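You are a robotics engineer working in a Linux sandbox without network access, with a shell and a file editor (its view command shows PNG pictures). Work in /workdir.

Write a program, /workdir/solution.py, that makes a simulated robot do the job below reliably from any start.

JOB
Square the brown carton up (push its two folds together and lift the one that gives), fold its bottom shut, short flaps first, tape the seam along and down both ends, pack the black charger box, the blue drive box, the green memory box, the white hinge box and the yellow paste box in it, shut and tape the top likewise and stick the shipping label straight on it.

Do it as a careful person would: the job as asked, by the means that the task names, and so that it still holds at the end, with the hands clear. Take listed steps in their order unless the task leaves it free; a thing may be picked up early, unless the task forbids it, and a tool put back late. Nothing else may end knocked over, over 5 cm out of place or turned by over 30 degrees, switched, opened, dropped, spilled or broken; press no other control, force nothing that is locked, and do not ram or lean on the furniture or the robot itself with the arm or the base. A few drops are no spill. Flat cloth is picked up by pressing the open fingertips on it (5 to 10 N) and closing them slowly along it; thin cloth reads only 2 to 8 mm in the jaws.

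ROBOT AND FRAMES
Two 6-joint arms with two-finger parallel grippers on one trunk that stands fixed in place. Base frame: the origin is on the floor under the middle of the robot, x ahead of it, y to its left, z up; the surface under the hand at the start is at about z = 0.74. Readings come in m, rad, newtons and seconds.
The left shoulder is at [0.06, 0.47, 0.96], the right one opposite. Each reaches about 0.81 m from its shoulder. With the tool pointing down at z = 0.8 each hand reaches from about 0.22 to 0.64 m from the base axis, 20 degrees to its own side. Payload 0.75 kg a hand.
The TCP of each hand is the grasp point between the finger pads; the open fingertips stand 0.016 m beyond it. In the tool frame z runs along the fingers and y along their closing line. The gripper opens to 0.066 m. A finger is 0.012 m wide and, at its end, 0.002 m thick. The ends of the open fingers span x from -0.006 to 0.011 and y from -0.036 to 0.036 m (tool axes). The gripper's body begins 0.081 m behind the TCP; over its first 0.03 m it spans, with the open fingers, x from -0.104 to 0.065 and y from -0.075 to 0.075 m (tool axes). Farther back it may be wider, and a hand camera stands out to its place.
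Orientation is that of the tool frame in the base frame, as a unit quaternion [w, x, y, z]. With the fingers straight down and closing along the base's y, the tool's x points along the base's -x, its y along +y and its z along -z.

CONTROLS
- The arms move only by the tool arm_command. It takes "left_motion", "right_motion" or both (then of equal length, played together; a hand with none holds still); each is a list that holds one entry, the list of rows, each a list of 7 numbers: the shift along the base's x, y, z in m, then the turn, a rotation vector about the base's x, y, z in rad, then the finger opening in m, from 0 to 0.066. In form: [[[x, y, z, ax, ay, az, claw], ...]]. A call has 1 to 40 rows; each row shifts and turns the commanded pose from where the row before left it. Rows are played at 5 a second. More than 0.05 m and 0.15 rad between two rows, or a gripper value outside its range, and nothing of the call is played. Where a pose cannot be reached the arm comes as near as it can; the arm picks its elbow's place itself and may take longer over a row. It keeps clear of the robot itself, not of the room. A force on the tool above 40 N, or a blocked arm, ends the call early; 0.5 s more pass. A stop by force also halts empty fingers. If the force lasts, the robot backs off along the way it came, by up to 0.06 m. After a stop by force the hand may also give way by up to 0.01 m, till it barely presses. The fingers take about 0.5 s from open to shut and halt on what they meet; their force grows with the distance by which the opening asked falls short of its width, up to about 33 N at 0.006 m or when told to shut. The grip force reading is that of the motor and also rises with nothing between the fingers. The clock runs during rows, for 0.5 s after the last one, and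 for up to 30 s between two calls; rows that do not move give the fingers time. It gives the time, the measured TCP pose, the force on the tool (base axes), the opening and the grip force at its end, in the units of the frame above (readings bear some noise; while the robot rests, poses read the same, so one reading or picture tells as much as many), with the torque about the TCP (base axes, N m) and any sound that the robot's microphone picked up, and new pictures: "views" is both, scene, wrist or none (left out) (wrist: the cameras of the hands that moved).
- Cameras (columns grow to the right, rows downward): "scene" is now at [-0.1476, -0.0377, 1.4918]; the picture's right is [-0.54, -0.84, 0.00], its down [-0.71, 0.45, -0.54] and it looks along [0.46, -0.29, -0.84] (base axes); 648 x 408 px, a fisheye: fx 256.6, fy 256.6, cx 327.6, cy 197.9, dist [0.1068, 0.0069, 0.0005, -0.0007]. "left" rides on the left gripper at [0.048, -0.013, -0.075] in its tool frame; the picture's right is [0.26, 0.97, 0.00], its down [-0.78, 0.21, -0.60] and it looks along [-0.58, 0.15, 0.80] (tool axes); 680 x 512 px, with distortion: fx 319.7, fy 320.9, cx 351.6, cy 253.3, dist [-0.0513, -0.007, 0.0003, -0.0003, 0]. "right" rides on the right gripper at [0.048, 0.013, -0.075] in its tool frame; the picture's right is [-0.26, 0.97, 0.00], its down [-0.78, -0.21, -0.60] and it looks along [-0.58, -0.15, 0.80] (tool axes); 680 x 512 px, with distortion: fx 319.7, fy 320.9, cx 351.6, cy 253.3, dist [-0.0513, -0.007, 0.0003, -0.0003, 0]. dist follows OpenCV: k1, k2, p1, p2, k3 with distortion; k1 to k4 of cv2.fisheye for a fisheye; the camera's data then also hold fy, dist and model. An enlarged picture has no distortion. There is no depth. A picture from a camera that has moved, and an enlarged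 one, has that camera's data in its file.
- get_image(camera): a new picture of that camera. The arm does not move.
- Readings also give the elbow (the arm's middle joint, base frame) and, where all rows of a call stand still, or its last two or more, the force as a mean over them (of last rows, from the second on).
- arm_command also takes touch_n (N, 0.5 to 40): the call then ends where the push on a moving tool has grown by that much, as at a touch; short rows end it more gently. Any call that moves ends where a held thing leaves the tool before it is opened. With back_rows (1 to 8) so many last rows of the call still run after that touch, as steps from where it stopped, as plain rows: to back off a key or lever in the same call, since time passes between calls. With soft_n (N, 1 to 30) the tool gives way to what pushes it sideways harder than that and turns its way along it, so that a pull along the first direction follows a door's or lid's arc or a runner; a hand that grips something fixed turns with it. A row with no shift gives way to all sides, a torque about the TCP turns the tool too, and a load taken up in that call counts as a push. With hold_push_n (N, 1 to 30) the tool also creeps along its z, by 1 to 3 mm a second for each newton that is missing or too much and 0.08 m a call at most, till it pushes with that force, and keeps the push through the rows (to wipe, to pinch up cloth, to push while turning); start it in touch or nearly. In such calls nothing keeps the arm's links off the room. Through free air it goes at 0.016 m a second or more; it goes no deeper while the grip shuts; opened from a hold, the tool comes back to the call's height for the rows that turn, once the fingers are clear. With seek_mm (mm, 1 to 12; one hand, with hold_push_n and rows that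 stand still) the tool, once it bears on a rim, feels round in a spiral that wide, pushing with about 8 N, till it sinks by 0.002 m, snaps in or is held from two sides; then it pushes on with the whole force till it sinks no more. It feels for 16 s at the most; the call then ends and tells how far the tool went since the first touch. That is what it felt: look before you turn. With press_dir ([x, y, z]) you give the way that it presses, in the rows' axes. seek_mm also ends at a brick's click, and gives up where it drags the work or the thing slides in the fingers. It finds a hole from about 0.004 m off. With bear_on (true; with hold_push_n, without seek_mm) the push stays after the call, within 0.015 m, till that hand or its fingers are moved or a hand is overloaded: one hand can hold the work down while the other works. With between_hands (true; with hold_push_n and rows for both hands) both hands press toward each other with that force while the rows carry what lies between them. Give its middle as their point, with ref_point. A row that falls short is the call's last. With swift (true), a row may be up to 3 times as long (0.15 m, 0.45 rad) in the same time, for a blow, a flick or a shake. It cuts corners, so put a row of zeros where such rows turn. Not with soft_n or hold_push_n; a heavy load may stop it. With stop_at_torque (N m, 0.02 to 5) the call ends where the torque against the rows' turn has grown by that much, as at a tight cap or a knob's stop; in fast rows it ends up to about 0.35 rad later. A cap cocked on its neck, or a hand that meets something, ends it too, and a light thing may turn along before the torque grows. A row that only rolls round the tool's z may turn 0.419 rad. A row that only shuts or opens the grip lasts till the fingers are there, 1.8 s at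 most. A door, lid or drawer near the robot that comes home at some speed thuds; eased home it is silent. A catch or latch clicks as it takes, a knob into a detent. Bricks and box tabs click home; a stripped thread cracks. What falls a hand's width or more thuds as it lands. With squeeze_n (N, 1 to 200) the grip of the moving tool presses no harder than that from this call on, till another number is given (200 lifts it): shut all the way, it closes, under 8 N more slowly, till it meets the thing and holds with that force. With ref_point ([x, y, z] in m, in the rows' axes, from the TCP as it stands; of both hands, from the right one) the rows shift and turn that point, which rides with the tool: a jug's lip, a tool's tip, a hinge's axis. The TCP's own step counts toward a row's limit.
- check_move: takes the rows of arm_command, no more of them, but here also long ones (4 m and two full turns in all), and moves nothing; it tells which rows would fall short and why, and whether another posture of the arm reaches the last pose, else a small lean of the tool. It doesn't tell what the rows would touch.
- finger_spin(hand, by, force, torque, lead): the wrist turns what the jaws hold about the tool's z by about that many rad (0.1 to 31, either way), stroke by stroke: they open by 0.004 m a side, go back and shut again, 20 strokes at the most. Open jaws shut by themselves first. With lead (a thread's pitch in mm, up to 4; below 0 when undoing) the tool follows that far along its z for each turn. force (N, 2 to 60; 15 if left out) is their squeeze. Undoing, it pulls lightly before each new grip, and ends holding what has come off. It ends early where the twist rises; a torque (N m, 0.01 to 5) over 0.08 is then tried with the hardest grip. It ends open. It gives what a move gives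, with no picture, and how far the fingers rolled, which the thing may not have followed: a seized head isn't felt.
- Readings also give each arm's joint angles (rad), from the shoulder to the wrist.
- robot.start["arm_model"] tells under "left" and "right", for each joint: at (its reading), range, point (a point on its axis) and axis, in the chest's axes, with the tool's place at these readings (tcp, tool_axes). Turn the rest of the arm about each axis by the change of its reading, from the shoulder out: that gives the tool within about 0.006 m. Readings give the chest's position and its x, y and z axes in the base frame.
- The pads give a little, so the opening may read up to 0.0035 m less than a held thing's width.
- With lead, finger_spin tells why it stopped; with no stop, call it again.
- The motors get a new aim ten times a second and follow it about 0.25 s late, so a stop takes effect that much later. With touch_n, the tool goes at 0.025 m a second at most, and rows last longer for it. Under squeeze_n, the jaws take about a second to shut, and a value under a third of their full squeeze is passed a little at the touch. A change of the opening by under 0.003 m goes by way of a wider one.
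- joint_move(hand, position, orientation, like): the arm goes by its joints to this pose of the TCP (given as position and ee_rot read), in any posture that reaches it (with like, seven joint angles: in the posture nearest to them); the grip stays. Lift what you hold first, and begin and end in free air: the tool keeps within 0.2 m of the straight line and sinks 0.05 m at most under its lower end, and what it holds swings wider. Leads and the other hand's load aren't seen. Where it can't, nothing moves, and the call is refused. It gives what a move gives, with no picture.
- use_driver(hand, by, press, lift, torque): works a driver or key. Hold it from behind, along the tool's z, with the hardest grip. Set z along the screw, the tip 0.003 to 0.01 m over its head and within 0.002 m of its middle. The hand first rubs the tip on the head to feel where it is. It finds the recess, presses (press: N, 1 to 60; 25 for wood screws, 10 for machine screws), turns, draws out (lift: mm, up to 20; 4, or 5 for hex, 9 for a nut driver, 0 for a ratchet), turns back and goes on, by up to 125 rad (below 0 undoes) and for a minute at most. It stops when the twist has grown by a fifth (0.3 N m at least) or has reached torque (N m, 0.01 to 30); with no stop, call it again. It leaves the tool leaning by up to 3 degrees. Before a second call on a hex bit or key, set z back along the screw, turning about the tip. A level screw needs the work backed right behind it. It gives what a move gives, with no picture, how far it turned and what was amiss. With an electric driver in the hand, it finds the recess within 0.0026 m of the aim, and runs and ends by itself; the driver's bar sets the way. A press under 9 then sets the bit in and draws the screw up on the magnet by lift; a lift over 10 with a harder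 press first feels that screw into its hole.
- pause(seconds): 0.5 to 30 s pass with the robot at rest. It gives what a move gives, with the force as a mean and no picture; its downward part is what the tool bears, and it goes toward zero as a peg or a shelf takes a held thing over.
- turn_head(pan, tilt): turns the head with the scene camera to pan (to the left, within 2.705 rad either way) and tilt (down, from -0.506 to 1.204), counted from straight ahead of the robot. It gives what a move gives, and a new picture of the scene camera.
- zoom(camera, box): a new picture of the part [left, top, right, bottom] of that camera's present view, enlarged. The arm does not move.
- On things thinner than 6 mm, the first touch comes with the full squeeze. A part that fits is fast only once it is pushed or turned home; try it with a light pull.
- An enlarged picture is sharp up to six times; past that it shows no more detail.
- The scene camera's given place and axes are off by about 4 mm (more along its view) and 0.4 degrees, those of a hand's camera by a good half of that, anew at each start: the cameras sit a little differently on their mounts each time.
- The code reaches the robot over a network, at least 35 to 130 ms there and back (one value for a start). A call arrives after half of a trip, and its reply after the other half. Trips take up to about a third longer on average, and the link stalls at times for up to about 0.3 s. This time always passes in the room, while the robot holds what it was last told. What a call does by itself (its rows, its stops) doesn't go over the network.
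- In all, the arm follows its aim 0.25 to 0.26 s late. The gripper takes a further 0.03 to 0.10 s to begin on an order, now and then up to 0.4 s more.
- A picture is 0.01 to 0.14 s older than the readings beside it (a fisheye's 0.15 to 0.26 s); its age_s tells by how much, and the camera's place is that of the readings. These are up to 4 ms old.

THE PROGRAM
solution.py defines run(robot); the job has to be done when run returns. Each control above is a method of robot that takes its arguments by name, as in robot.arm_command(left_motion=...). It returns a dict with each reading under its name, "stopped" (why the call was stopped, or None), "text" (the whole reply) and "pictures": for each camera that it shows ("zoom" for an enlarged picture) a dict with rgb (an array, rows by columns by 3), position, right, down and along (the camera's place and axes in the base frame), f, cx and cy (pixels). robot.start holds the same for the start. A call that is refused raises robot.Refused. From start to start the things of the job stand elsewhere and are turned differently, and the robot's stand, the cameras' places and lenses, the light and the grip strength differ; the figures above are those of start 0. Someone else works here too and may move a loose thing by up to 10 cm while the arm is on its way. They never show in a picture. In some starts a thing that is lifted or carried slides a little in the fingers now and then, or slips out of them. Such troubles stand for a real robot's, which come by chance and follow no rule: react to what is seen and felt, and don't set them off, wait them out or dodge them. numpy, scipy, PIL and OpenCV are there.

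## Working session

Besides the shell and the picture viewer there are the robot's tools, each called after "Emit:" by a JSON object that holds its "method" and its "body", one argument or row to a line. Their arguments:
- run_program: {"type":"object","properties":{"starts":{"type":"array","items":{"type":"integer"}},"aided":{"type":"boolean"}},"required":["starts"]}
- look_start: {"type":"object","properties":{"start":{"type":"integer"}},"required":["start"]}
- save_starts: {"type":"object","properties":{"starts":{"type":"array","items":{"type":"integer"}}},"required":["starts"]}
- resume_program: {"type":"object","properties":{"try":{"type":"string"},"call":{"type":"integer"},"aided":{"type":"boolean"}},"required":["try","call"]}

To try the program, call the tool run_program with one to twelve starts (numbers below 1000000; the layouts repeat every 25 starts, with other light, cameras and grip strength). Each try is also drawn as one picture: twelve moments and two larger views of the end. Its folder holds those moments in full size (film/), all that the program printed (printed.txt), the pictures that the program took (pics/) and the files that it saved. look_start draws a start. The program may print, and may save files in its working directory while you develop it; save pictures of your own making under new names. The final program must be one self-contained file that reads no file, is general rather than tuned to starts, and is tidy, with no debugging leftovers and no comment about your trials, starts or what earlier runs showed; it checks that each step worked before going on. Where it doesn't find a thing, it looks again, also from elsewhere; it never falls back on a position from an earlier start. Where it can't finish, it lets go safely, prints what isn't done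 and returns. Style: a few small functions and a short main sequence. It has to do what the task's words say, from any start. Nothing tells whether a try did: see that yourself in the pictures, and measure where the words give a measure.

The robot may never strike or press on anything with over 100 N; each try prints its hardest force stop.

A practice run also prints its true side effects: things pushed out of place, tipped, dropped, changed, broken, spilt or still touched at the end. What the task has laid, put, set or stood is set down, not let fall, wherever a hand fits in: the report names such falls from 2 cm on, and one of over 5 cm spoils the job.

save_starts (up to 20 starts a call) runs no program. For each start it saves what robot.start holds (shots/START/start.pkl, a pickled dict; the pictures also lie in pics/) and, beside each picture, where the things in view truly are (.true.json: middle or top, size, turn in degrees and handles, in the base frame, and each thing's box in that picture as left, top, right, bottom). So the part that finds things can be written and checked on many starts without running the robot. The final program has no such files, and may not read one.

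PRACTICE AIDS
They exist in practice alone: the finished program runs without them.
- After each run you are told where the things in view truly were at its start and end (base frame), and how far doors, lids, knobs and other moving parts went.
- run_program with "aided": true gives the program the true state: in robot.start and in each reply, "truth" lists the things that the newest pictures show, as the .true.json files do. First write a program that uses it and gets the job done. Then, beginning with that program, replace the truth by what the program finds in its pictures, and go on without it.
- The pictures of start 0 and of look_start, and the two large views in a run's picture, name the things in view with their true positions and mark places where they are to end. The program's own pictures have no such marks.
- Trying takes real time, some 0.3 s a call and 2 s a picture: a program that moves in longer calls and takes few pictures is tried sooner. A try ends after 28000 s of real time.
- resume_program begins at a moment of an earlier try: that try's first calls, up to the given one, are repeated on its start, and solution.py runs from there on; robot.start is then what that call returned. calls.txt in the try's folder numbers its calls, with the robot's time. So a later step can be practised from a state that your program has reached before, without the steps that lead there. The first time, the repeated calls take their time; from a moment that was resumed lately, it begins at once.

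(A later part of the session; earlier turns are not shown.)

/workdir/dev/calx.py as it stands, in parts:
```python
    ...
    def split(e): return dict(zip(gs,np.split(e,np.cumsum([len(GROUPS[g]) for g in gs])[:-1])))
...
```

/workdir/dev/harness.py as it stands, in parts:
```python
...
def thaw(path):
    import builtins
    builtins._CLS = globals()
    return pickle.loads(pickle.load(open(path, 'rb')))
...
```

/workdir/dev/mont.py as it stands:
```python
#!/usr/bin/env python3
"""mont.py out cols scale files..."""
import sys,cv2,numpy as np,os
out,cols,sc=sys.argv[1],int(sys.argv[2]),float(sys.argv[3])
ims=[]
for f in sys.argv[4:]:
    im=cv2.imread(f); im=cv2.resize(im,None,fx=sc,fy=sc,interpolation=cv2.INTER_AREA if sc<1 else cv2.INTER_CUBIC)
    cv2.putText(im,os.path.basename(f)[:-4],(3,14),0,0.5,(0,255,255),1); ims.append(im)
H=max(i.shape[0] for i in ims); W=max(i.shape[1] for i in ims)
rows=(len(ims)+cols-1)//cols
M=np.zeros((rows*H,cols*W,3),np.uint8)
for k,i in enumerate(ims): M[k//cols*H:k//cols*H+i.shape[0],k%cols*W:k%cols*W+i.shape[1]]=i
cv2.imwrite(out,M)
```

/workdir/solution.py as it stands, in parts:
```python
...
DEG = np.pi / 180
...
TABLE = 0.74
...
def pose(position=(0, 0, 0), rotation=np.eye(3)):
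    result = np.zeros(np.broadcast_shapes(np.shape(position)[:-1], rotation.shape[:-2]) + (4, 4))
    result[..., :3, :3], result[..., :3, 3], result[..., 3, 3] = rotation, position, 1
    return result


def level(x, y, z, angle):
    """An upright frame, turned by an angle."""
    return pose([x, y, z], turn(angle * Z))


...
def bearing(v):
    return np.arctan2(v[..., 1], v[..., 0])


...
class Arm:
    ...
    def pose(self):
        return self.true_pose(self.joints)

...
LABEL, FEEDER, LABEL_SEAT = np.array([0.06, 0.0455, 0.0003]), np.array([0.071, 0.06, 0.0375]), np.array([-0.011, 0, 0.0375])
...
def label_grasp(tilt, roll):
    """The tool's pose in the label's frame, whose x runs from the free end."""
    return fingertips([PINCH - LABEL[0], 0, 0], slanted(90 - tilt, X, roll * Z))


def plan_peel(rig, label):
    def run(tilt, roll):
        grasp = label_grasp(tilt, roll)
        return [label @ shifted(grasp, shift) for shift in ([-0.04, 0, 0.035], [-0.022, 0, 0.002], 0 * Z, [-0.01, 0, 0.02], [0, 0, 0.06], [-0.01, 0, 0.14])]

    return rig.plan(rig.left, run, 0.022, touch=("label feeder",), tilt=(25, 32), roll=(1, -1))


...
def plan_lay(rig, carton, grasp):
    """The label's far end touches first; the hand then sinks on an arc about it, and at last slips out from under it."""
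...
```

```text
start 161: the program ran to its end; ended at 1285 s after 612 calls; force stops 0; side effects: none; picture: runs/091_start161/film.png
truly, at the start (base frame, m): brown carton middle [0.405, -0.079, 0.742], turned -93.0 degrees; black charger box middle [0.361, 0.214, 0.758], turned 95.0 degrees; brown carton inside top [0.361, -0.076, 0.833], turned -93.0 degrees; blue drive box middle [0.367, 0.11, 0.751], turned 171.0 degrees; green memory box middle [0.606, 0.038, 0.749], turned -41.0 degrees; white hinge box middle [0.629, -0.074, 0.754], turned -50.0 degrees; yellow paste box middle [0.617, -0.236, 0.751], turned 131.0 degrees; shipping label middle [0.516, 0.199, 0.815], turned -96.0 degrees; brown carton back bottom flap middle [0.299, -0.253, 0.752], turned to 0.0 degrees (shut 90.0, open 0.0); brown carton left bottom flap middle [0.315, -0.044, 0.749], turned to 0.0 degrees (shut 90.0, open 0.0); brown carton left wall middle [0.407, -0.049, 0.749], turned to 2.0 degrees (shut 90.0, open 0.0); brown carton back wall middle [0.395, -0.258, 0.752], turned to 178.0 degrees (shut 90.0, open 0.0); label feeder middle [0.539, 0.196, 0.777], turned -96.0 degrees; brown carton front bottom flap middle [0.309, -0.073, 0.742], turned to 0.0 degrees (shut 90.0, open 0.0); brown carton left top flap middle [0.499, -0.054, 0.749], turned to 0.0 degrees (shut 90.0, open 0.0); lithium cell middle [0.345, 0.343, 0.755], turned 90.0 degrees
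truly, at the end (base frame, m): brown carton middle [0.476, -0.176, 0.792], turned -61.0 degrees; shipping label middle [0.361, -0.235, 0.846], turned -150.0 degrees; brown carton right top flap middle [0.433, -0.289, 0.839], turned to 90.0 degrees (shut 90.0, open 0.0); red tape gun middle [0.428, -0.465, 0.769], turned 20.0 degrees; lithium cell middle [0.345, 0.427, 0.755], turned -90.0 degrees; lithium cell middle [0.383, 0.427, 0.755], turned -90.0 degrees; brown carton back top flap middle [0.356, -0.246, 0.843], turned to 90.0 degrees (shut 90.0, open 0.0); lithium cell middle [0.421, 0.427, 0.755], turned 90.0 degrees; brown carton right wall middle [0.456, -0.329, 0.792], turned to 89.3 degrees (shut 90.0, open 0.0); lithium cell middle [0.459, 0.427, 0.755], turned 90.0 degrees; lithium cell middle [0.345, 0.343, 0.755], turned 90.0 degrees; lithium cell middle [0.383, 0.343, 0.755], turned -90.0 degrees; brown carton back wall middle [0.317, -0.268, 0.792], turned to 90.7 degrees (shut 90.0, open 0.0); grey pack shell middle [0.318, 0.64, 0.746], turned -90.0 degrees; cell cradle middle [0.42, 0.385, 0.744], turned -90.0 degrees; lithium cell middle [0.497, 0.427, 0.755], turned -90.0 degrees
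truly, parts that move: brown carton back bottom flap turns from 90 (shut) to 0 (open) degrees: 0 at the start, 0 to 90.3 on the way, 90 at the end; brown carton left bottom flap turns from 90 (shut) to 0 (open) degrees: 0 at the start, 0 to 148.7 on the way, 89.7 at the end; brown carton left wall turns from 90 (shut) to 0 (open) degrees: 2 at the start, 2 to 94.2 on the way, 89.3 at the end; brown carton back wall turns from 90 (shut) to 0 (open) degrees: 178 at the start, 45 to 178 on the way, 90.7 at the end; brown carton front bottom flap turns from 90 (shut) to 0 (open) degrees: 0 at the start, 0 to 90.3 on the way, 90 at the end; brown carton left top flap turns from 90 (shut) to 0 (open) degrees: 0 at the start, 0 to 142.5 on the way, 90 at the end; brown carton front top flap turns from 90 (shut) to 0 (open) degrees: 0 at the start, -1.2 to 90.3 on the way, 90.2 at the end; brown carton back top flap turns from 90 (shut) to 0 (open) degrees: 0 at the start, -0.4 to 90.3 on the way, 90 at the end
Trying again, as the carton does not stand square.
The carton is packed, taped and labelled.

start 167: the program ran to its end; ended at 1145 s after 536 calls; force stops 0; side effects: none; picture: runs/091_start167/film.png
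truly, at the start (base frame, m): brown carton middle [0.384, -0.079, 0.742], turned -75.0 degrees; black charger box middle [0.287, 0.124, 0.758], turned -32.0 degrees; brown carton inside top [0.34, -0.091, 0.833], turned -75.0 degrees; blue drive box middle [0.391, 0.211, 0.751], turned -85.0 degrees; green memory box middle [0.572, 0.067, 0.749], turned -48.0 degrees; white hinge box middle [0.635, -0.076, 0.754], turned -140.0 degrees; yellow paste box middle [0.653, -0.296, 0.751], turned -74.0 degrees; shipping label middle [0.492, 0.204, 0.815], turned -83.0 degrees; brown carton back bottom flap middle [0.338, -0.278, 0.752], turned to 0.0 degrees (shut 90.0, open 0.0); brown carton back wall middle [0.431, -0.253, 0.752], turned to 178.0 degrees (shut 90.0, open 0.0); brown carton front bottom flap middle [0.291, -0.105, 0.742], turned to 0.0 degrees (shut 90.0, open 0.0); brown carton left bottom flap middle [0.286, -0.075, 0.749], turned to 0.0 degrees (shut 90.0, open 0.0); brown carton back top flap middle [0.524, -0.227, 0.752], turned to 0.0 degrees (shut 90.0, open 0.0); brown carton left wall middle [0.376, -0.05, 0.749], turned to 2.0 degrees (shut 90.0, open 0.0); label feeder middle [0.515, 0.207, 0.777], turned -83.0 degrees; lithium cell middle [0.345, 0.343, 0.755], turned 90.0 degrees
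truly, at the end (base frame, m): brown carton middle [0.489, -0.168, 0.792], turned -60.0 degrees; shipping label middle [0.38, -0.229, 0.845], turned -149.0 degrees; red tape gun middle [0.427, -0.473, 0.769], turned 18.0 degrees; lithium cell middle [0.345, 0.427, 0.755], turned -90.0 degrees; brown carton right top flap middle [0.448, -0.281, 0.839], turned to 90.0 degrees (shut 90.0, open 0.0); lithium cell middle [0.383, 0.427, 0.755], turned -90.0 degrees; lithium cell middle [0.421, 0.427, 0.755], turned 90.0 degrees; brown carton back top flap middle [0.371, -0.24, 0.843], turned to 90.1 degrees (shut 90.0, open 0.0); lithium cell middle [0.459, 0.427, 0.755], turned 90.0 degrees; lithium cell middle [0.345, 0.343, 0.755], turned 90.0 degrees; brown carton right wall middle [0.471, -0.321, 0.792], turned to 89.3 degrees (shut 90.0, open 0.0); lithium cell middle [0.383, 0.343, 0.755], turned -90.0 degrees; cell cradle middle [0.42, 0.385, 0.744], turned -90.0 degrees; lithium cell middle [0.497, 0.427, 0.755], turned -90.0 degrees; grey pack shell middle [0.318, 0.64, 0.746], turned -90.0 degrees; lithium cell middle [0.421, 0.343, 0.755], turned -90.0 degrees
truly, parts that move: brown carton back bottom flap turns from 90 (shut) to 0 (open) degrees: 0 at the start, 0 to 90.3 on the way, 90 at the end; brown carton back wall turns from 90 (shut) to 0 (open) degrees: 178 at the start, 45 to 178 on the way, 90.7 at the end; brown carton front bottom flap turns from 90 (shut) to 0 (open) degrees: 0 at the start, 0 to 90.3 on the way, 90 at the end; brown carton left bottom flap turns from 90 (shut) to 0 (open) degrees: 0 at the start, 0 to 149.6 on the way, 89.7 at the end; brown carton back top flap turns from 90 (shut) to 0 (open) degrees: 0 at the start, -0.3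 to 90.3 on the way, 90.1 at the end; brown carton left wall turns from 90 (shut) to 0 (open) degrees: 2 at the start, 2 to 135 on the way, 89.3 at the end; brown carton front top flap turns from 90 (shut) to 0 (open) degrees: 0 at the start, -0.5 to 90.3 on the way, 90.2 at the end; brown carton left top flap turns from 90 (shut) to 0 (open) degrees: 0 at the start, 0 to 142.5 on the way, 90 at the end
The carton is packed, taped and labelled.

start 168: the program ran to its end; ended at 1153 s after 546 calls; force stops 0; side effects: none; picture: runs/091_start168/film.png
truly, at the start (base frame, m): black charger box middle [0.317, 0.228, 0.758], turned 56.0 degrees; brown carton inside top [0.365, -0.075, 0.833], turned -90.0 degrees; blue drive box middle [0.609, 0.061, 0.751], turned 55.0 degrees; green memory box middle [0.463, 0.089, 0.749], turned -170.0 degrees; white hinge box middle [0.632, -0.127, 0.754], turned -78.0 degrees; yellow paste box middle [0.609, -0.278, 0.751], turned 135.0 degrees; shipping label middle [0.508, 0.2, 0.815], turned -90.0 degrees; grey pack shell middle [0.318, 0.64, 0.746], turned -90.0 degrees; brown carton back bottom flap middle [0.314, -0.255, 0.752], turned to 0.0 degrees (shut 90.0, open 0.0); brown carton front bottom flap middle [0.314, -0.075, 0.742], turned to 0.0 degrees (shut 90.0, open 0.0); brown carton back wall middle [0.41, -0.255, 0.752], turned to 178.0 degrees (shut 90.0, open 0.0); brown carton left bottom flap middle [0.318, -0.045, 0.749], turned to 0.0 degrees (shut 90.0, open 0.0); brown carton left wall middle [0.41, -0.045, 0.749], turned to 2.0 degrees (shut 90.0, open 0.0); brown carton back top flap middle [0.506, -0.255, 0.752], turned to 0.0 degrees (shut 90.0, open 0.0); brown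 carton front top flap middle [0.506, -0.075, 0.742], turned to 0.0 degrees (shut 90.0, open 0.0); brown carton left top flap middle [0.502, -0.045, 0.749], turned to 0.0 degrees (shut 90.0, open 0.0)
truly, at the end (base frame, m): brown carton middle [0.475, -0.18, 0.792], turned -60.0 degrees; shipping label middle [0.363, -0.24, 0.845], turned -150.0 degrees; brown carton right top flap middle [0.433, -0.293, 0.839], turned to 90.0 degrees (shut 90.0, open 0.0); red tape gun middle [0.408, -0.522, 0.769], turned 10.0 degrees; lithium cell middle [0.346, 0.427, 0.755], turned -90.0 degrees; lithium cell middle [0.384, 0.427, 0.755], turned -90.0 degrees; brown carton back top flap middle [0.356, -0.251, 0.843], turned to 90.0 degrees (shut 90.0, open 0.0); lithium cell middle [0.422, 0.427, 0.755], turned 90.0 degrees; brown carton right wall middle [0.456, -0.333, 0.792], turned to 89.3 degrees (shut 90.0, open 0.0); lithium cell middle [0.46, 0.427, 0.755], turned 90.0 degrees; lithium cell middle [0.346, 0.343, 0.755], turned 90.0 degrees; lithium cell middle [0.384, 0.343, 0.755], turned -90.0 degrees; cell cradle middle [0.42, 0.385, 0.744], turned -90.0 degrees; grey pack shell middle [0.318, 0.64, 0.746], turned -90.0 degrees; brown carton back wall middle [0.317, -0.273, 0.792], turned to 90.7 degrees (shut 90.0, open 0.0); lithium cell middle [0.498, 0.427, 0.755], turned -90.0 degrees
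truly, parts that move: brown carton back bottom flap turns from 90 (shut) to 0 (open) degrees: 0 at the start, -1.5 to 90.3 on the way, 90 at the end; brown carton front bottom flap turns from 90 (shut) to 0 (open) degrees: 0 at the start, -1.1 to 90.3 on the way, 90 at the end; brown carton back wall turns from 90 (shut) to 0 (open) degrees: 178 at the start, 45 to 178 on the way, 90.7 at the end; brown carton left bottom flap turns from 90 (shut) to 0 (open) degrees: 0 at the start, 0 to 150.6 on the way, 89.7 at the end; brown carton left wall turns from 90 (shut) to 0 (open) degrees: 2 at the start, 2 to 135 on the way, 89.3 at the end; brown carton back top flap turns from 90 (shut) to 0 (open) degrees: 0 at the start, 0 to 90.3 on the way, 90 at the end; brown carton front top flap turns from 90 (shut) to 0 (open) degrees: 0 at the start, -0.7 to 90.3 on the way, 90.2 at the end; brown carton left top flap turns from 90 (shut) to 0 (open) degrees: 0 at the start, 0 to 142.5 on the way, 90 at the end
Trying again, as the carton does not stand square.
Trying again, as the black charger box is no longer where it was.
The carton is packed, taped and labelled.
```

```bash
cd /workdir; cat src/65_pack.py src/75_label.py
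```

```text
# ---------------------------------------------------------------- moving and packing the boxes

# The gripper fits between the long flaps only if it leans toward its small camera.
LEAN = 20
FLOOR = TABLE + 2 * CARD
STACK = {"black charger box": 0.0, "white hinge box": 0.036, "yellow paste box": 0.064}
ENDS = {"blue drive box": -1, "green memory box": 1}


def box_grasp(box, tilt):
    """The tool's pose in a box's frame, with the fingers on its long sides."""
    return fingertips([0.005, 0, max(0.005, 2 * box.half[2] - 0.026) - box.half[2]], slanted(tilt, X, Y))


def jaws_for(box):
    return min(OPEN, 2 * box.half[1] + 0.02)


def inside_zone(rig, points):
    """How far points lie within the stretch of table that the job's things took up at first."""
    return np.minimum(points[..., :2] - rig.zone[0], rig.zone[1] - points[..., :2]).min(-1)


def free_places(rig, box, wanted, count=8):
    """Some free places on the table for a box's middle, well apart and the nearest first, of those that are wanted."""
    places = lattice([0.2, -0.6, box.half[2] + TABLE], [0.73, 0.5, 0], (36, 74, 1))
    places = places[wanted(places) & (inside_zone(rig, places) > 0.03)]
    places = places[rig.room(places, ["table"]) > box.half[1] + 0.02]
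    places, found = places[np.argsort(np.linalg.norm(places - box.middle, axis=1))], []
    while len(places) and len(found) < count:
        found.append(places[0])
        places = places[np.linalg.norm(places - places[0], axis=1) > 0.04]
    return found


def slides_free(rig, box, goal):
    """Whether a box keeps off all else as it slides straight to a goal."""
    rim = lattice(-box.half * [1, 1, 0], box.half * [1, 1, 0], (5, 3, 1))
    room = rig.room(place(between(box.frame, goal, 16), rim), ["table"]).min(1)
    return room[-1] > 0.009 and room.min() > min(0.009, room[0] - 0.002)


def plan_pick(rig, arm, box, tilts, partner=None):
    def run(tilt, end):
        grasp = box.frame @ level(0, 0, 0, end) @ box_grasp(box, tilt)
        return [shifted(grasp, 0.075 * Z), grasp, shifted(grasp, 0.075 * Z)]

    return rig.plan(arm, run, jaws_for(box), touch=("table",), partner=partner, tilt=tilts, end=(0, np.pi))


def plan_inside(rig, arm, carton, opening, poses):
    """A run inside the open carton, given for a hand that points away from the robot, or the same turned about."""
    def run(way):
        return [carton.frame @ level(0, 0, 0, way) @ target for target in poses(np.cos(way))]

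    with rig.supposing({"carton": carton.but(hollow=True)}):
        return rig.plan(arm, run, opening, touch=("table", "carton"), partner=parked(arm), way=(0, np.pi))


def plan_stow(rig, arm, carton, name, box):
    def poses(sign):
        low = pose([0.011, 0.02 * sign * ENDS.get(name, 0), FLOOR - TABLE + STACK.get(name, 0) + box.half[2]]) @ box_grasp(box, LEAN)
        high = shifted(low, [0.003, -low[1, 3] / 2, 0.245 - low[2, 3]])
        return [high, shifted(low, [0, 0, 0.02]), low, high]

    return plan_inside(rig, arm, carton, jaws_for(box), poses)


def drags(rig, box, wanted):
    """Steps (plans, the box afterward) that drag a box to a wanted place; last come tight ones, and an arm that has failed."""
    tight, arms = [], sorted(rig.arms, key=lambda arm: reach(arm, box.middle))
    failures = lambda option: sum(plan.arm is option[1] for plan in rig.spurned)
    worth_while = lambda places: wanted(places) & (np.linalg.norm(places - box.middle, axis=1) > 0.015)
    for spot, arm in sorted(itertools.product(free_places(rig, box, worth_while), arms), key=failures):
        moved = Solid(pose(spot, box.frame[:3, :3]), box.half, box.look)
        if max(reach(arm, spot), reach(arm, box.middle)) < 0.8 and slides_free(rig, box, moved.frame):
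            near_end = np.sign((arm.shoulder - box.middle) @ box.frame[:3, 0]) * X
            # The fingers bear behind its middle, so that it does not tip forward.
            behind = 0.33 * box.half[1] * unit(box.middle - spot) @ box.frame[:3, 1] * Y
            points = [inset * near_end + share * behind + box.half[2] * Z for inset, share in
                      ((0, 1), (0.015, 1), (box.half[0] - 0.018, 1), (0, 0), (-0.015, 0), (box.half[0] - 0.013, 0))]
            plan = plan_drag(rig, arm, between(box.frame, moved.frame, 2), points, min(0.024, 2 * box.half[1] - 0.016))
            if sound([plan]):
                yield [plan], moved
            elif sound([plan], 0.04):
                tight.append(([plan], moved))
    yield from tight


def carries(rig, box, wanted, facing):
    """Steps that carry a box to a wanted place, and leave it pointing at a shoulder or half way between both."""
    for arm in rig.arms:
        for tilt in (LEAN, 8, 40) * bool(reach(arm, box.middle) < 0.73):
            take = plan_pick(rig, arm, box, (tilt,))
            for spot in free_places(rig, box, lambda places: wanted(places) & (reach(arm, places) < 0.68)) * sound([take]):
                for origin in (facing.shoulder, (facing.shoulder + arm.shoulder) / 2, arm.shoulder):
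                    moved = Solid(level(*spot, bearing(spot - origin)), box.half, box.look)
                    if rig.room(moved.corners, ["table"]).min() > 0.012:
                        put = plan_pick(rig, arm, moved, (tilt,), take)
                        if sound([put]):
                            yield [take, put], moved


def side_steps(rig, box):
    """Drags to anywhere near."""
    for shortest in (0.02, 0.04, 0.08):
        yield from drags(rig, box, lambda places: np.linalg.norm(places - box.middle, axis=1) > shortest)


def topples(rig, name, box):
    """Drags across a box that lies on its side, which lay it flat again."""
    for plans, moved in drags(rig, box, lambda places: np.abs((places - box.middle) @ box.frame[:3, 1]) > 0.04):
        flat = new_box(name)
        flat.frame = shifted(moved.frame, (flat.half[2] - box.half[2]) * Z)
        yield plans, flat


def move_aside(rig, name, points):
    """Take a box out of the way of these points, or to where that can be done."""
    locate(rig, name)
    box = rig.world[name]
    low = spatial.cKDTree(points[points[:, 2] < TABLE + 2 * box.half[2] + 0.02, :2])

    def last_steps(box):
        for margin, farthest in ((box.half[0] + 0.015, 0.66), (box.half[1] + 0.015, 0.74)):
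            wanted = lambda places: ((low.query(places[:, :2])[0] > margin)
                                     & (np.minimum(*(reach(arm, places) for arm in rig.arms)) < farthest))
            steps = itertools.chain(drags(rig, box, wanted), *(carries(rig, box, wanted, arm) for arm in rig.arms[::-1]))
            yield from (step for step in steps if step[1].distance(points).min() > 0.01)

    with rig.supposing({name: None}):
        last_but_one = (step for step in itertools.islice(side_steps(rig, box), 5) if any(last_steps(step[1])))
        step = next(itertools.chain(last_steps(box), last_but_one), None)
    note("aside", name, step and step[1].middle)
    if step:
        take_step(rig, name, *step)


def make_room(rig, options, plans_for, least=0.0):
    """The first option with room for its plans; if there is none, the boxes are taken out of the way of one."""
    boxes = [name for name in BOXES if name in rig.world]
    score, option = best_option(options, plans_for, 60 if boxes else 300)
    if score < 0.2 and boxes:
        with rig.supposing(dict.fromkeys(boxes)):
            hope, wish = best_option(options, plans_for, 300)
            points = np.vstack([plan.points for plan in plans_for(wish)]) if hope > score + 0.05 else None
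        if points is not None:
            for name in boxes * 3:
                if rig.world[name].distance(points).min() < 0.007:
                    persist(rig, move_aside, name, points)
            score, option = best_option([wish] + options, plans_for)
    note("room", score)
    if score <= least:
        raise Failed("the arms have no room to work")
    return option


def next_step(rig, carton, name):
    """The first step of the shortest way to get a box into the carton."""
    box = rig.world[name]
    with rig.supposing({name: None}):
        stows = [plan for plan in (plan_stow(rig, arm, carton, name, box) for arm in rig.arms[::-1]) if sound([plan])]

        def last_steps(box):
            for stow in stows:
                if reach(stow.arm, box.middle) < 0.67:
                    take = plan_pick(rig, stow.arm, box, (LEAN,), stow)
                    if sound([take]):
                        yield [take, stow], None

        def within(arm, distance):
            return lambda places: (reach(arm, places) < distance) & (carton.distance(places) > 0.08)

        def last_but_one(box):
            for stow in stows:
                for step in itertools.chain(drags(rig, box, within(stow.arm, 0.6)), drags(rig, box, within(stow.arm, 0.555)),
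                                            carries(rig, box, within(stow.arm, 0.62), stow.arm)):
                    if any(last_steps(step[1])):
                        yield step

        def steps_nearer(box):
            for distance, arm in itertools.product((0.55, 0.58, 0.61, 0.64, 0.67, 0.7), rig.arms[::-1] * bool(stows)):
                if distance < min(reach(each, box.middle) for each in rig.arms) - 0.015:
                    yield from drags(rig, box, within(arm, distance))

        def earlier_steps():
            tried, ways = [box.middle], [(None, box)]
            for first, there in itertools.islice(ways, 12):
                for step in itertools.chain(itertools.islice(steps_nearer(there), 8), side_steps(rig, there)):
                    if np.linalg.norm(tried - step[1].middle, axis=1).min() > 0.012:
                        if any(last_but_one(step[1])):
                            yield first or step
                        tried.append(step[1].middle)
                        ways.append((first or step, step[1]))

        if box.half[2] > box.half[1]:
            return next(topples(rig, name, box), None)
        return next(itertools.chain(last_steps(box), last_but_one(box), earlier_steps(), steps_nearer(box)), None)


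def step_in_a_squeeze(rig, carton, name):
    """A step that passes close by the feeder, or else a drag for which the carton is first slid out of the way."""
    box, feeder = rig.world[name], rig.world["label feeder"]
    with rig.supposing({"label feeder": Solid(feeder.frame, feeder.half - 0.007)}):
        step = next_step(rig, carton, name)
    if step:
        return step
    with rig.supposing({name: None, "carton": carton.but(flaps=-0.09)}):
        step = next(drags(rig, box, lambda places: np.minimum(*(reach(arm, places) for arm in rig.arms)) < 0.7), None)
    if not step:
        raise Failed(f"the {name} cannot be got hold of")
    (plan,), moved = step

    def room_left(rig, there):
        yield Sweep(min(there.distance(plan.points).min() - 0.04, there.distance(moved.corners).min() - 0.01) / 0.025, plan.points[:0])

    move_carton(rig, carton, 3, spots_near(carton.frame, (0.1, 0.26, 0), (9, 21, 1)), room_left)
    return step


def set_down(rig, box, plan):
    """A box that touches down early, or slips out on its last way down, is where it belongs."""
    arm, stowing = plan.arm, len(plan.run) > 3
    rig.enter(plan)
    if not arm.holds:
        raise Slipped("a box has slipped out")
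    if stowing:
        (plan,) = approach(rig, "carton", [plan], close=False)
    try:
        if stowing:
            rig.play([plan], np.s_[1:-2], speed=0.1, rest=0)
        rig.play([plan], np.s_[-2:-1], speed=0.06, rest=2, gently=True)
    except Failed:
        if arm.holds and arm.pose[2, 3] > plan.run[-2].pose[2, 3] + 0.015:
            rig.move({arm: plan.run[:1]}, speed=0.1)
            raise
    arm.carry()
    rig.grip(arm, min(OPEN, 2 * box.half[1] + 0.011))


def carry_box(rig, name, take, put):
    """Pick a box up and set it down; after trouble it is put back, unless it has slipped out."""
    arm, box = take.arm, rig.world[name]
    rig.play([take], np.s_[1:2], speed=0.1, rest=2, gently=True)
    rig.grip(arm, 2 * box.half[1] - 0.008)
    if abs(arm.width - 2 * box.half[1] + 0.002) > 0.0045:
        raise Failed(f"the {name} is not between the fingers")
    hold = inverse(box.frame) @ arm.goal
    arm.carry(place(inverse(arm.goal), box.corners), arm.goal[2, :3], 1.0)
    del rig.world[name]
    try:
        rig.play([take], np.s_[2:], speed=0.1)
        set_down(rig, box, put)
    except Failed:
        if arm.holds:
            set_down(rig, box, take)
        lose(rig, arm, name, box, hold)
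        raise


def take_step(rig, name, plans, moved):
    """Drag or carry a box to where it is to be moved, or else into the carton."""
    box, (first,) = rig.world[name], approach(rig, name, plans[:1])
    if len(plans) == 1:
        drag(rig, [first])
    else:
        carry_box(rig, name, first, plans[1])
        rig.play(plans[1:], np.s_[-1:], speed=0.12)
    if not moved:
        snap(rig, "stowed", arm=first.arm)
        return
    rig.world[name] = moved
    try:
        locate(rig, name, [first.arm])
    except Failed:
        rig.world[name] = box
        raise
    if np.linalg.norm(moved.middle - box.middle) < 0.008:
        rig.spurned += plans
    park(rig, first.arm)


def packing_spots(rig):
    """Square to the table, and the nearer to the right shoulder the better."""
    return sorted(spots_near(level(0.4, -0.26, TABLE, 0), (0.1, 0.14, 0), (11, 13, 1)), key=lambda spot: reach(rig.right, spot[:3, 3]))


def plan_stowing(rig, carton):
    """The right hand can work all over the open carton's floor."""
    return (plan_stow(rig, rig.right, carton, name, new_box(name)) for name in ENDS)


def pack_box(rig, carton, name):
    for _ in range(9):
        if name not in rig.world or carton.distance(rig.world[name].middle) < -0.01:
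            rig.world.pop(name, None)
            return
        park(rig, *rig.arms)
        make_ready(rig, carton, plan_stowing, packing_spots(rig))
        locate(rig, name)
        take_step(rig, name, *next_step(rig, carton, name) or step_in_a_squeeze(rig, carton, name))
    raise Failed(f"the {name} does not come within reach")


def plan_push(rig, arm, carton, name):
    """One finger pushes a box on to its end wall, out of the way of the short flap."""
    def poses(sign):
        def at(along, up, roll=0):
            side = sign * ENDS[name]
            return fingertips([0.016, side * along, FLOOR - TABLE + up], turn(side * roll * DEG * X) @ slanted(LEAN, X, Y))

        last = LENGTH / 2 - BOXES[name][1] - OPEN / 2 - 0.003
        return [at(-0.01, 0.22), at(-0.02, 0.035), at(-0.02, 0.005), at(0, 0.005), at(last, 0.005, 9), at(0, 0.01), at(0, 0.22)]

    return plan_inside(rig, arm, carton, 0.0, poses)


def push_to_end(rig, carton, name):
    arms = sorted(rig.arms[::-1], key=lambda arm: -np.abs(arm.plan - PARKED).max().round(1))
    plan = plan_push(rig, arms[0], carton, name)
    if not sound([plan]):
        park(rig, arms[0])
        plan = max(plan, plan_push(rig, arms[1], carton, name), key=lambda plan: plan.score)
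    (plan,) = approach(rig, "carton", [plan], close=False)
    rig.play([plan], np.s_[1:2], speed=0.12, rest=0)
    rig.move({plan.arm: [plan.run[2], plan.run[3]._replace(opening=0.02), plan.run[4]._replace(opening=OPEN)]}, speed=0.035, rest=3)
    rig.play([plan], np.s_[5:], speed=0.12)


def plan_packing(rig, carton):
    """The carton can be packed, and be slid on afterward."""
    yield from plan_stowing(rig, carton)
    with rig.supposing(dict.fromkeys(BOXES)):
        plans = list(plan_clasp(rig, carton, carton.frame, 0))
    yield from plans


# ---------------------------------------------------------------- the label

PINCH = 0.014


def label_grasp(tilt, roll):
    """The tool's pose in the label's frame, whose x runs from the free end."""
    return fingertips([PINCH - LABEL[0], 0, 0], slanted(90 - tilt, X, roll * Z))


def plan_peel(rig, label):
    def run(tilt, roll):
        grasp = label_grasp(tilt, roll)
        return [label @ shifted(grasp, shift) for shift in ([-0.04, 0, 0.035], [-0.022, 0, 0.002], 0 * Z, [-0.01, 0, 0.02], [0, 0, 0.06], [-0.01, 0, 0.14])]

    return rig.plan(rig.left, run, 0.022, touch=("label feeder",), tilt=(25, 32), roll=(1, -1))


def label_place(carton):
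    """The label's frame on the near half of the top, as the board shows it."""
    return carton.lid @ level(-0.032, 0, CARD, -np.pi / 2)


def plan_lay(rig, carton, grasp):
    """The label's far end touches first; the hand then sinks on an arc about it, and at last slips out from under it."""
    free = 2 * LABEL[0] - PINCH

    def run():
        arc = [[free - np.sqrt(free ** 2 - min(up, 0.05) ** 2), 0, up] for up in (0.1, 0.05, 0.035, 0.02, 0.01, 0.0035)]
        away = [[0, 0, 0.008], [-0.03, 0, 0.008], [-0.06, 0, 0.07]]
        return [label_place(carton) @ shifted(grasp, shift) for shift in arc + away]

    return plan_over(rig, rig.left, carton, run, 0.01)


def plan_labelling(rig, carton):
    label = rig.world["label feeder"].frame @ pose(LABEL_SEAT)
    with rig.supposing({"carton": carton}):
        peel = plan_peel(rig, label)
    return peel, plan_lay(rig, carton, label_grasp(**peel.choice))


def plan_rub(rig, carton, opening, stops, **options):
    """The right hand's two fingertips go along the label: stops of (along, up, push)."""
    def run(tilt, end):
        axes = level(0, 0, 0, end)[:3, :3] @ slanted(tilt, X, Y)
        return [Aim(label_place(carton) @ fingertips([along, 0, up], axes), None, -push * Z) for along, up, push in stops]

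    return plan_over(rig, rig.right, carton, run, opening, tilt=(0, -15, 15, -30, 30), end=(0, np.pi), **options)


def find_label(rig, carton):
    """A sighting of the label about where it belongs on the carton."""
    locate(rig, "carton")
    look = Look([(Solid(pose(), LABEL), "white")], 0.01)
    seen = look.fit([rig.survey(carton.corners)], label_place(carton), [0.012, 0.012, 0, 0, 0, 0.1])
    note("label", seen.share, gap(label_place(carton), seen.frame))
    return seen


def peel_label(rig):
    """Pinch the label's free end and draw it up off the feeder; it then hangs from the fingers at a slant."""
    arm = rig.left
    locate(rig, "label feeder")
    (plan,) = approach(rig, "label feeder", [plan_peel(rig, rig.world["label feeder"].frame @ pose(LABEL_SEAT))], close=False)
    rig.play([plan], np.s_[1:3], speed=0.04, rest=2)
    rig.grip(arm, 0)
    arm.hold = label_grasp(**plan.choice)
    hanging = inverse(arm.hold) @ turned(np.eye(4), 42 * DEG * Y, place(arm.hold, TIP * Z))
    rig.play([plan], np.s_[3:], speed=0.04)
    arm.carry(place(hanging, lattice(-LABEL, LABEL, (8, 6, 1))))


def hover_label(rig, carton):
    """Bring the label over its place, see that it has left the feeder, and give the plan to lay it."""
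    arm, feeder = rig.left, rig.world["label feeder"]
    locate(rig, "carton")
    outline, arm.carried = arm.carried, arm.carried[:0]
    lay = plan_lay(rig, carton, arm.hold)
    arm.carried = outline
    (lay,) = approach(rig, "carton", [lay], close=False)
    arm.carry()
    on_feeder = feeder.look.settle([screened(rig, rig.survey(block(feeder.middle, 0.12)), feeder)], feeder.frame)
    note("label on feeder", on_feeder[:2])
    snap(rig, "label", block(carton.lid[:3, 3], [0.1, 0.12, 0.04]))
    if on_feeder.share > 0.58 and on_feeder.score > 0.25:
        raise Failed("the label is still on the feeder")
    return lay


def lay_label(rig, carton, lay):
    """The right hand holds the label's far half down while the left one lets go."""
    rig.play([lay], np.s_[1:6], speed=0.03)
    press = plan_rub(rig, carton, 0.04, [(0.035, 0.06, 0), (0.035, 0.002, 0), (0.035, 0, 5), (0.035, 0, 0), (0.035, 0.05, 0)])
    rig.enter(press)
    rig.play([press], np.s_[1:3], speed=0.05)
    rig.move({rig.left: [lay.run[6]._replace(opening=0.009)]}, speed=0.01, rest=3)
    rig.play([lay], np.s_[7:8], speed=0.02)
    rig.play([lay], np.s_[8:], speed=0.08)
    rig.play([press], np.s_[3:], speed=0.08)
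    park(rig, *rig.arms)


def stick_label(rig, carton):
    if not len(rig.left.carried):
        if find_label(rig, carton).share > 0.45:
            return
        make_ready(rig, carton, plan_labelling)
        peel_label(rig)
    lay_label(rig, carton, hover_label(rig, carton))
    if not sure(find_label(rig, carton)):
        raise Failed("the label does not lie on the carton")


def rub_label(rig, carton):
    """Press the label on all over, and see that it lies straight."""
    stops = [stop for along in (0.045, 0.015, -0.015, -0.045) for stop in ((along, 0.012, 0), (along, 0, 6), (along, 0.012, 0))]
    for opening in (0.062, 0.02):
        plan = plan_rub(rig, carton, opening, [(0.045, 0.04, 0)] + stops + [(-0.045, 0.04, 0)])
        rig.play(approach(rig, "carton", [plan], close=False), np.s_[1:], speed=0.05)
    park(rig, rig.right)
    seen = find_label(rig, carton)
    if not sure(seen) or abs(gap(label_place(carton), seen.frame)[5]) > 8 * DEG:
        raise Failed("the label does not lie straight")
```

```bash
cd /workdir && cat > tmp/w8.py <<'E'
import glob,cv2,numpy as np,sys,os
rows=[]
for spec in sys.argv[2:]:
    s,n=spec.split(':')
    for f in sorted(glob.glob(f'/workdir/runs/{sys.argv[1]}_start{s}/pics/*.png'))[-int(n):]:
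        im=cv2.resize(cv2.imread(f),(238,200),interpolation=cv2.INTER_AREA); cv2.putText(im,s+' '+os.path.basename(f)[:5],(3,14),0,.45,(0,255,255),1); rows.append(im)
    while len(rows)%8: rows.append(0*rows[0])
cv2.imwrite('/workdir/tmp/a.png',np.vstack([np.hstack(rows[k:k+8]) for k in range(0,len(rows),8)]))
E
python3 tmp/w8.py 091 148:32 169:8 160:16
```

```text
(no output)
```

View /workdir/tmp/a.png

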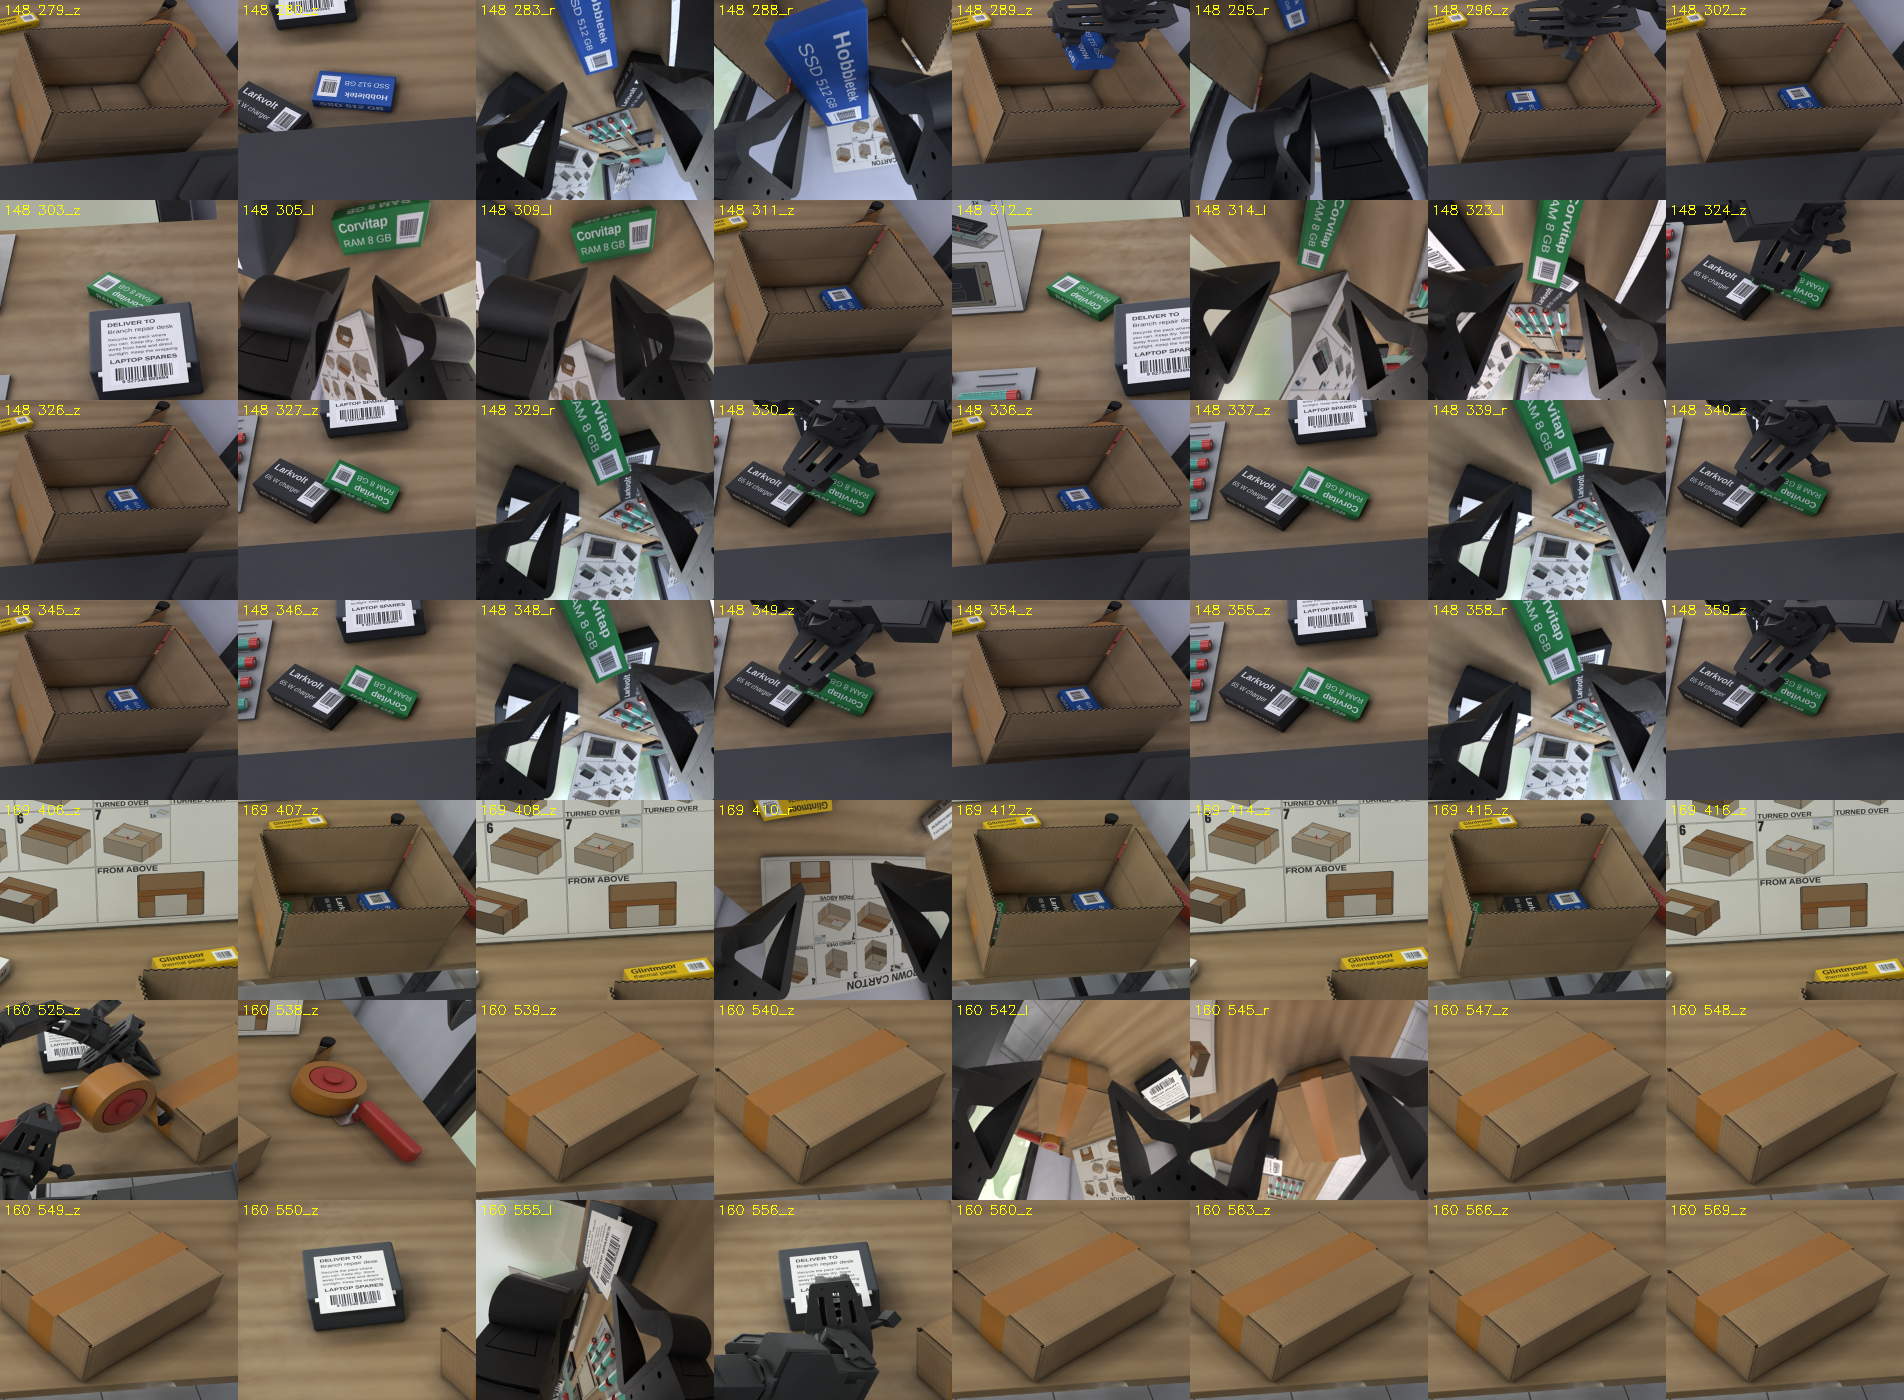

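```bash
cd /workdir && ls -d runs/07[3478]_* | awk -F_start '{printf "%s:%d ",$0,$2%25}' | tr ' ' '\n' | grep -E ":(10|19|23)$"; grep -n "def make_ready" -A16 src/60_carton.py; cat > tmp/h6.py <<'E'
import sys,json,time; sys.path.insert(0,'/workdir/dev')
from data import *
def cks(d): return sorted(glob.glob('/workdir/runs/'+d+'/ck_*.pkl'),key=lambda f:int(f.split('_')[-1][:-4]))
c=cks('077_start110'); print(len(c)); rig=thaw(c[18]); C=rig.world['carton']; print(np.round(C.frame[:3,3],3),bearing(C.frame[:3,0])/DEG, np.round(rig.world['label feeder'].middle,3))
C.frame=level(0.4165,-0.215,TABLE,31*DEG)
label=rig.world["label feeder"].frame @ pose(LABEL_SEAT)
for d in (-2,-1,0,1,2): plan_peel(rig,label@level(0,0,0,d*DEG))
for tilt in (25,32):
    for roll in (1,-1): print(tilt,roll,end=' '); plan_lay(rig,C,label_grasp(tilt,roll))
E
python3 tmp/h6.py; cp tmp/solution_091.py solution.py; python3 dev/mont.py tmp/a.png 6 0.48 $(ls runs/091_start169/pics/*.png | tail -15 | head -6); tail -22 runs/091_start160/calls.txt | tr '\n' ';'
```

```text
runs/073_start69:19
runs/073_start73:23
runs/077_start110:10
runs/077_start119:19
runs/078_start123:23
286:def make_ready(rig, carton, plans_there, spots=None):
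287-    """Look at the carton, and slide it to a better spot if the next work cannot be done where it is."""
288-    locate(rig, "carton")
289-    if not sound(plans_there(rig, carton), 0.01):
290-        move_carton(rig, carton, carton.tumbles, spots or work_spots(), plans_there)
291-
292-
293-def on_flap(hinge, outward, angle, reach, off=0.0):
294-    """A point on the outer face of a flap that is folded by an angle, and that face's normal."""
295-    along = Z * np.cos(angle * DEG) - outward * np.sin(angle * DEG)
296-    normal = outward * np.cos(angle * DEG) + Z * np.sin(angle * DEG)
297-    return hinge + reach * along + (CARD + off) * normal, normal
298-
299-
300-def plan_pair(rig, carton, run, opening, **choices):
301-    """Plans for both hands on the carton's flaps, the right one first."""
302-    plan = parked(rig.left)
21
[ 0.41  -0.214  0.74 ] 31.449165139286784 [0.573 0.038 0.778]
plan plan_peel.<locals>.run left 0.8688 {'tilt': 25, 'roll': -1}
plan plan_peel.<locals>.run left 0.8547 {'tilt': 25, 'roll': -1}
plan plan_peel.<locals>.run left 0.7834 {'tilt': 25, 'roll': -1}
plan plan_peel.<locals>.run left 0.7009 {'tilt': 25, 'roll': -1}
plan plan_peel.<locals>.run left 0.622 {'tilt': 25, 'roll': -1}
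25 1 plan plan_lay.<locals>.run left 0.2127 {}
25 -1 plan plan_lay.<locals>.run left -0.0186 {}
32 1 plan plan_lay.<locals>.run left 0.24 {}
32 -1 plan plan_lay.<locals>.run left 0.2337 {}
505 1124.7 s arm_command;506 1129.6 s arm_command;507 1129.8 s zoom;508 1131.1 s joint_move;509 1133.4 s arm_command;510 1133.6 s zoom;511 1134.9 s joint_move;512 1137.2 s arm_command;513 1137.4 s zoom;514 1138.8 s joint_move;515 1141.2 s arm_command;516 1141.3 s zoom;517 1149.3 s arm_command;518 1151.2 s arm_command;519 1152.2 s arm_command;520 1153.3 s arm_command;521 1154.2 s joint_move;522 1155.8 s arm_command;523 1157.5 s arm_command;524 1159.8 s arm_command;525 1161.2 s joint_move;526 1165.5 s arm_command;
```

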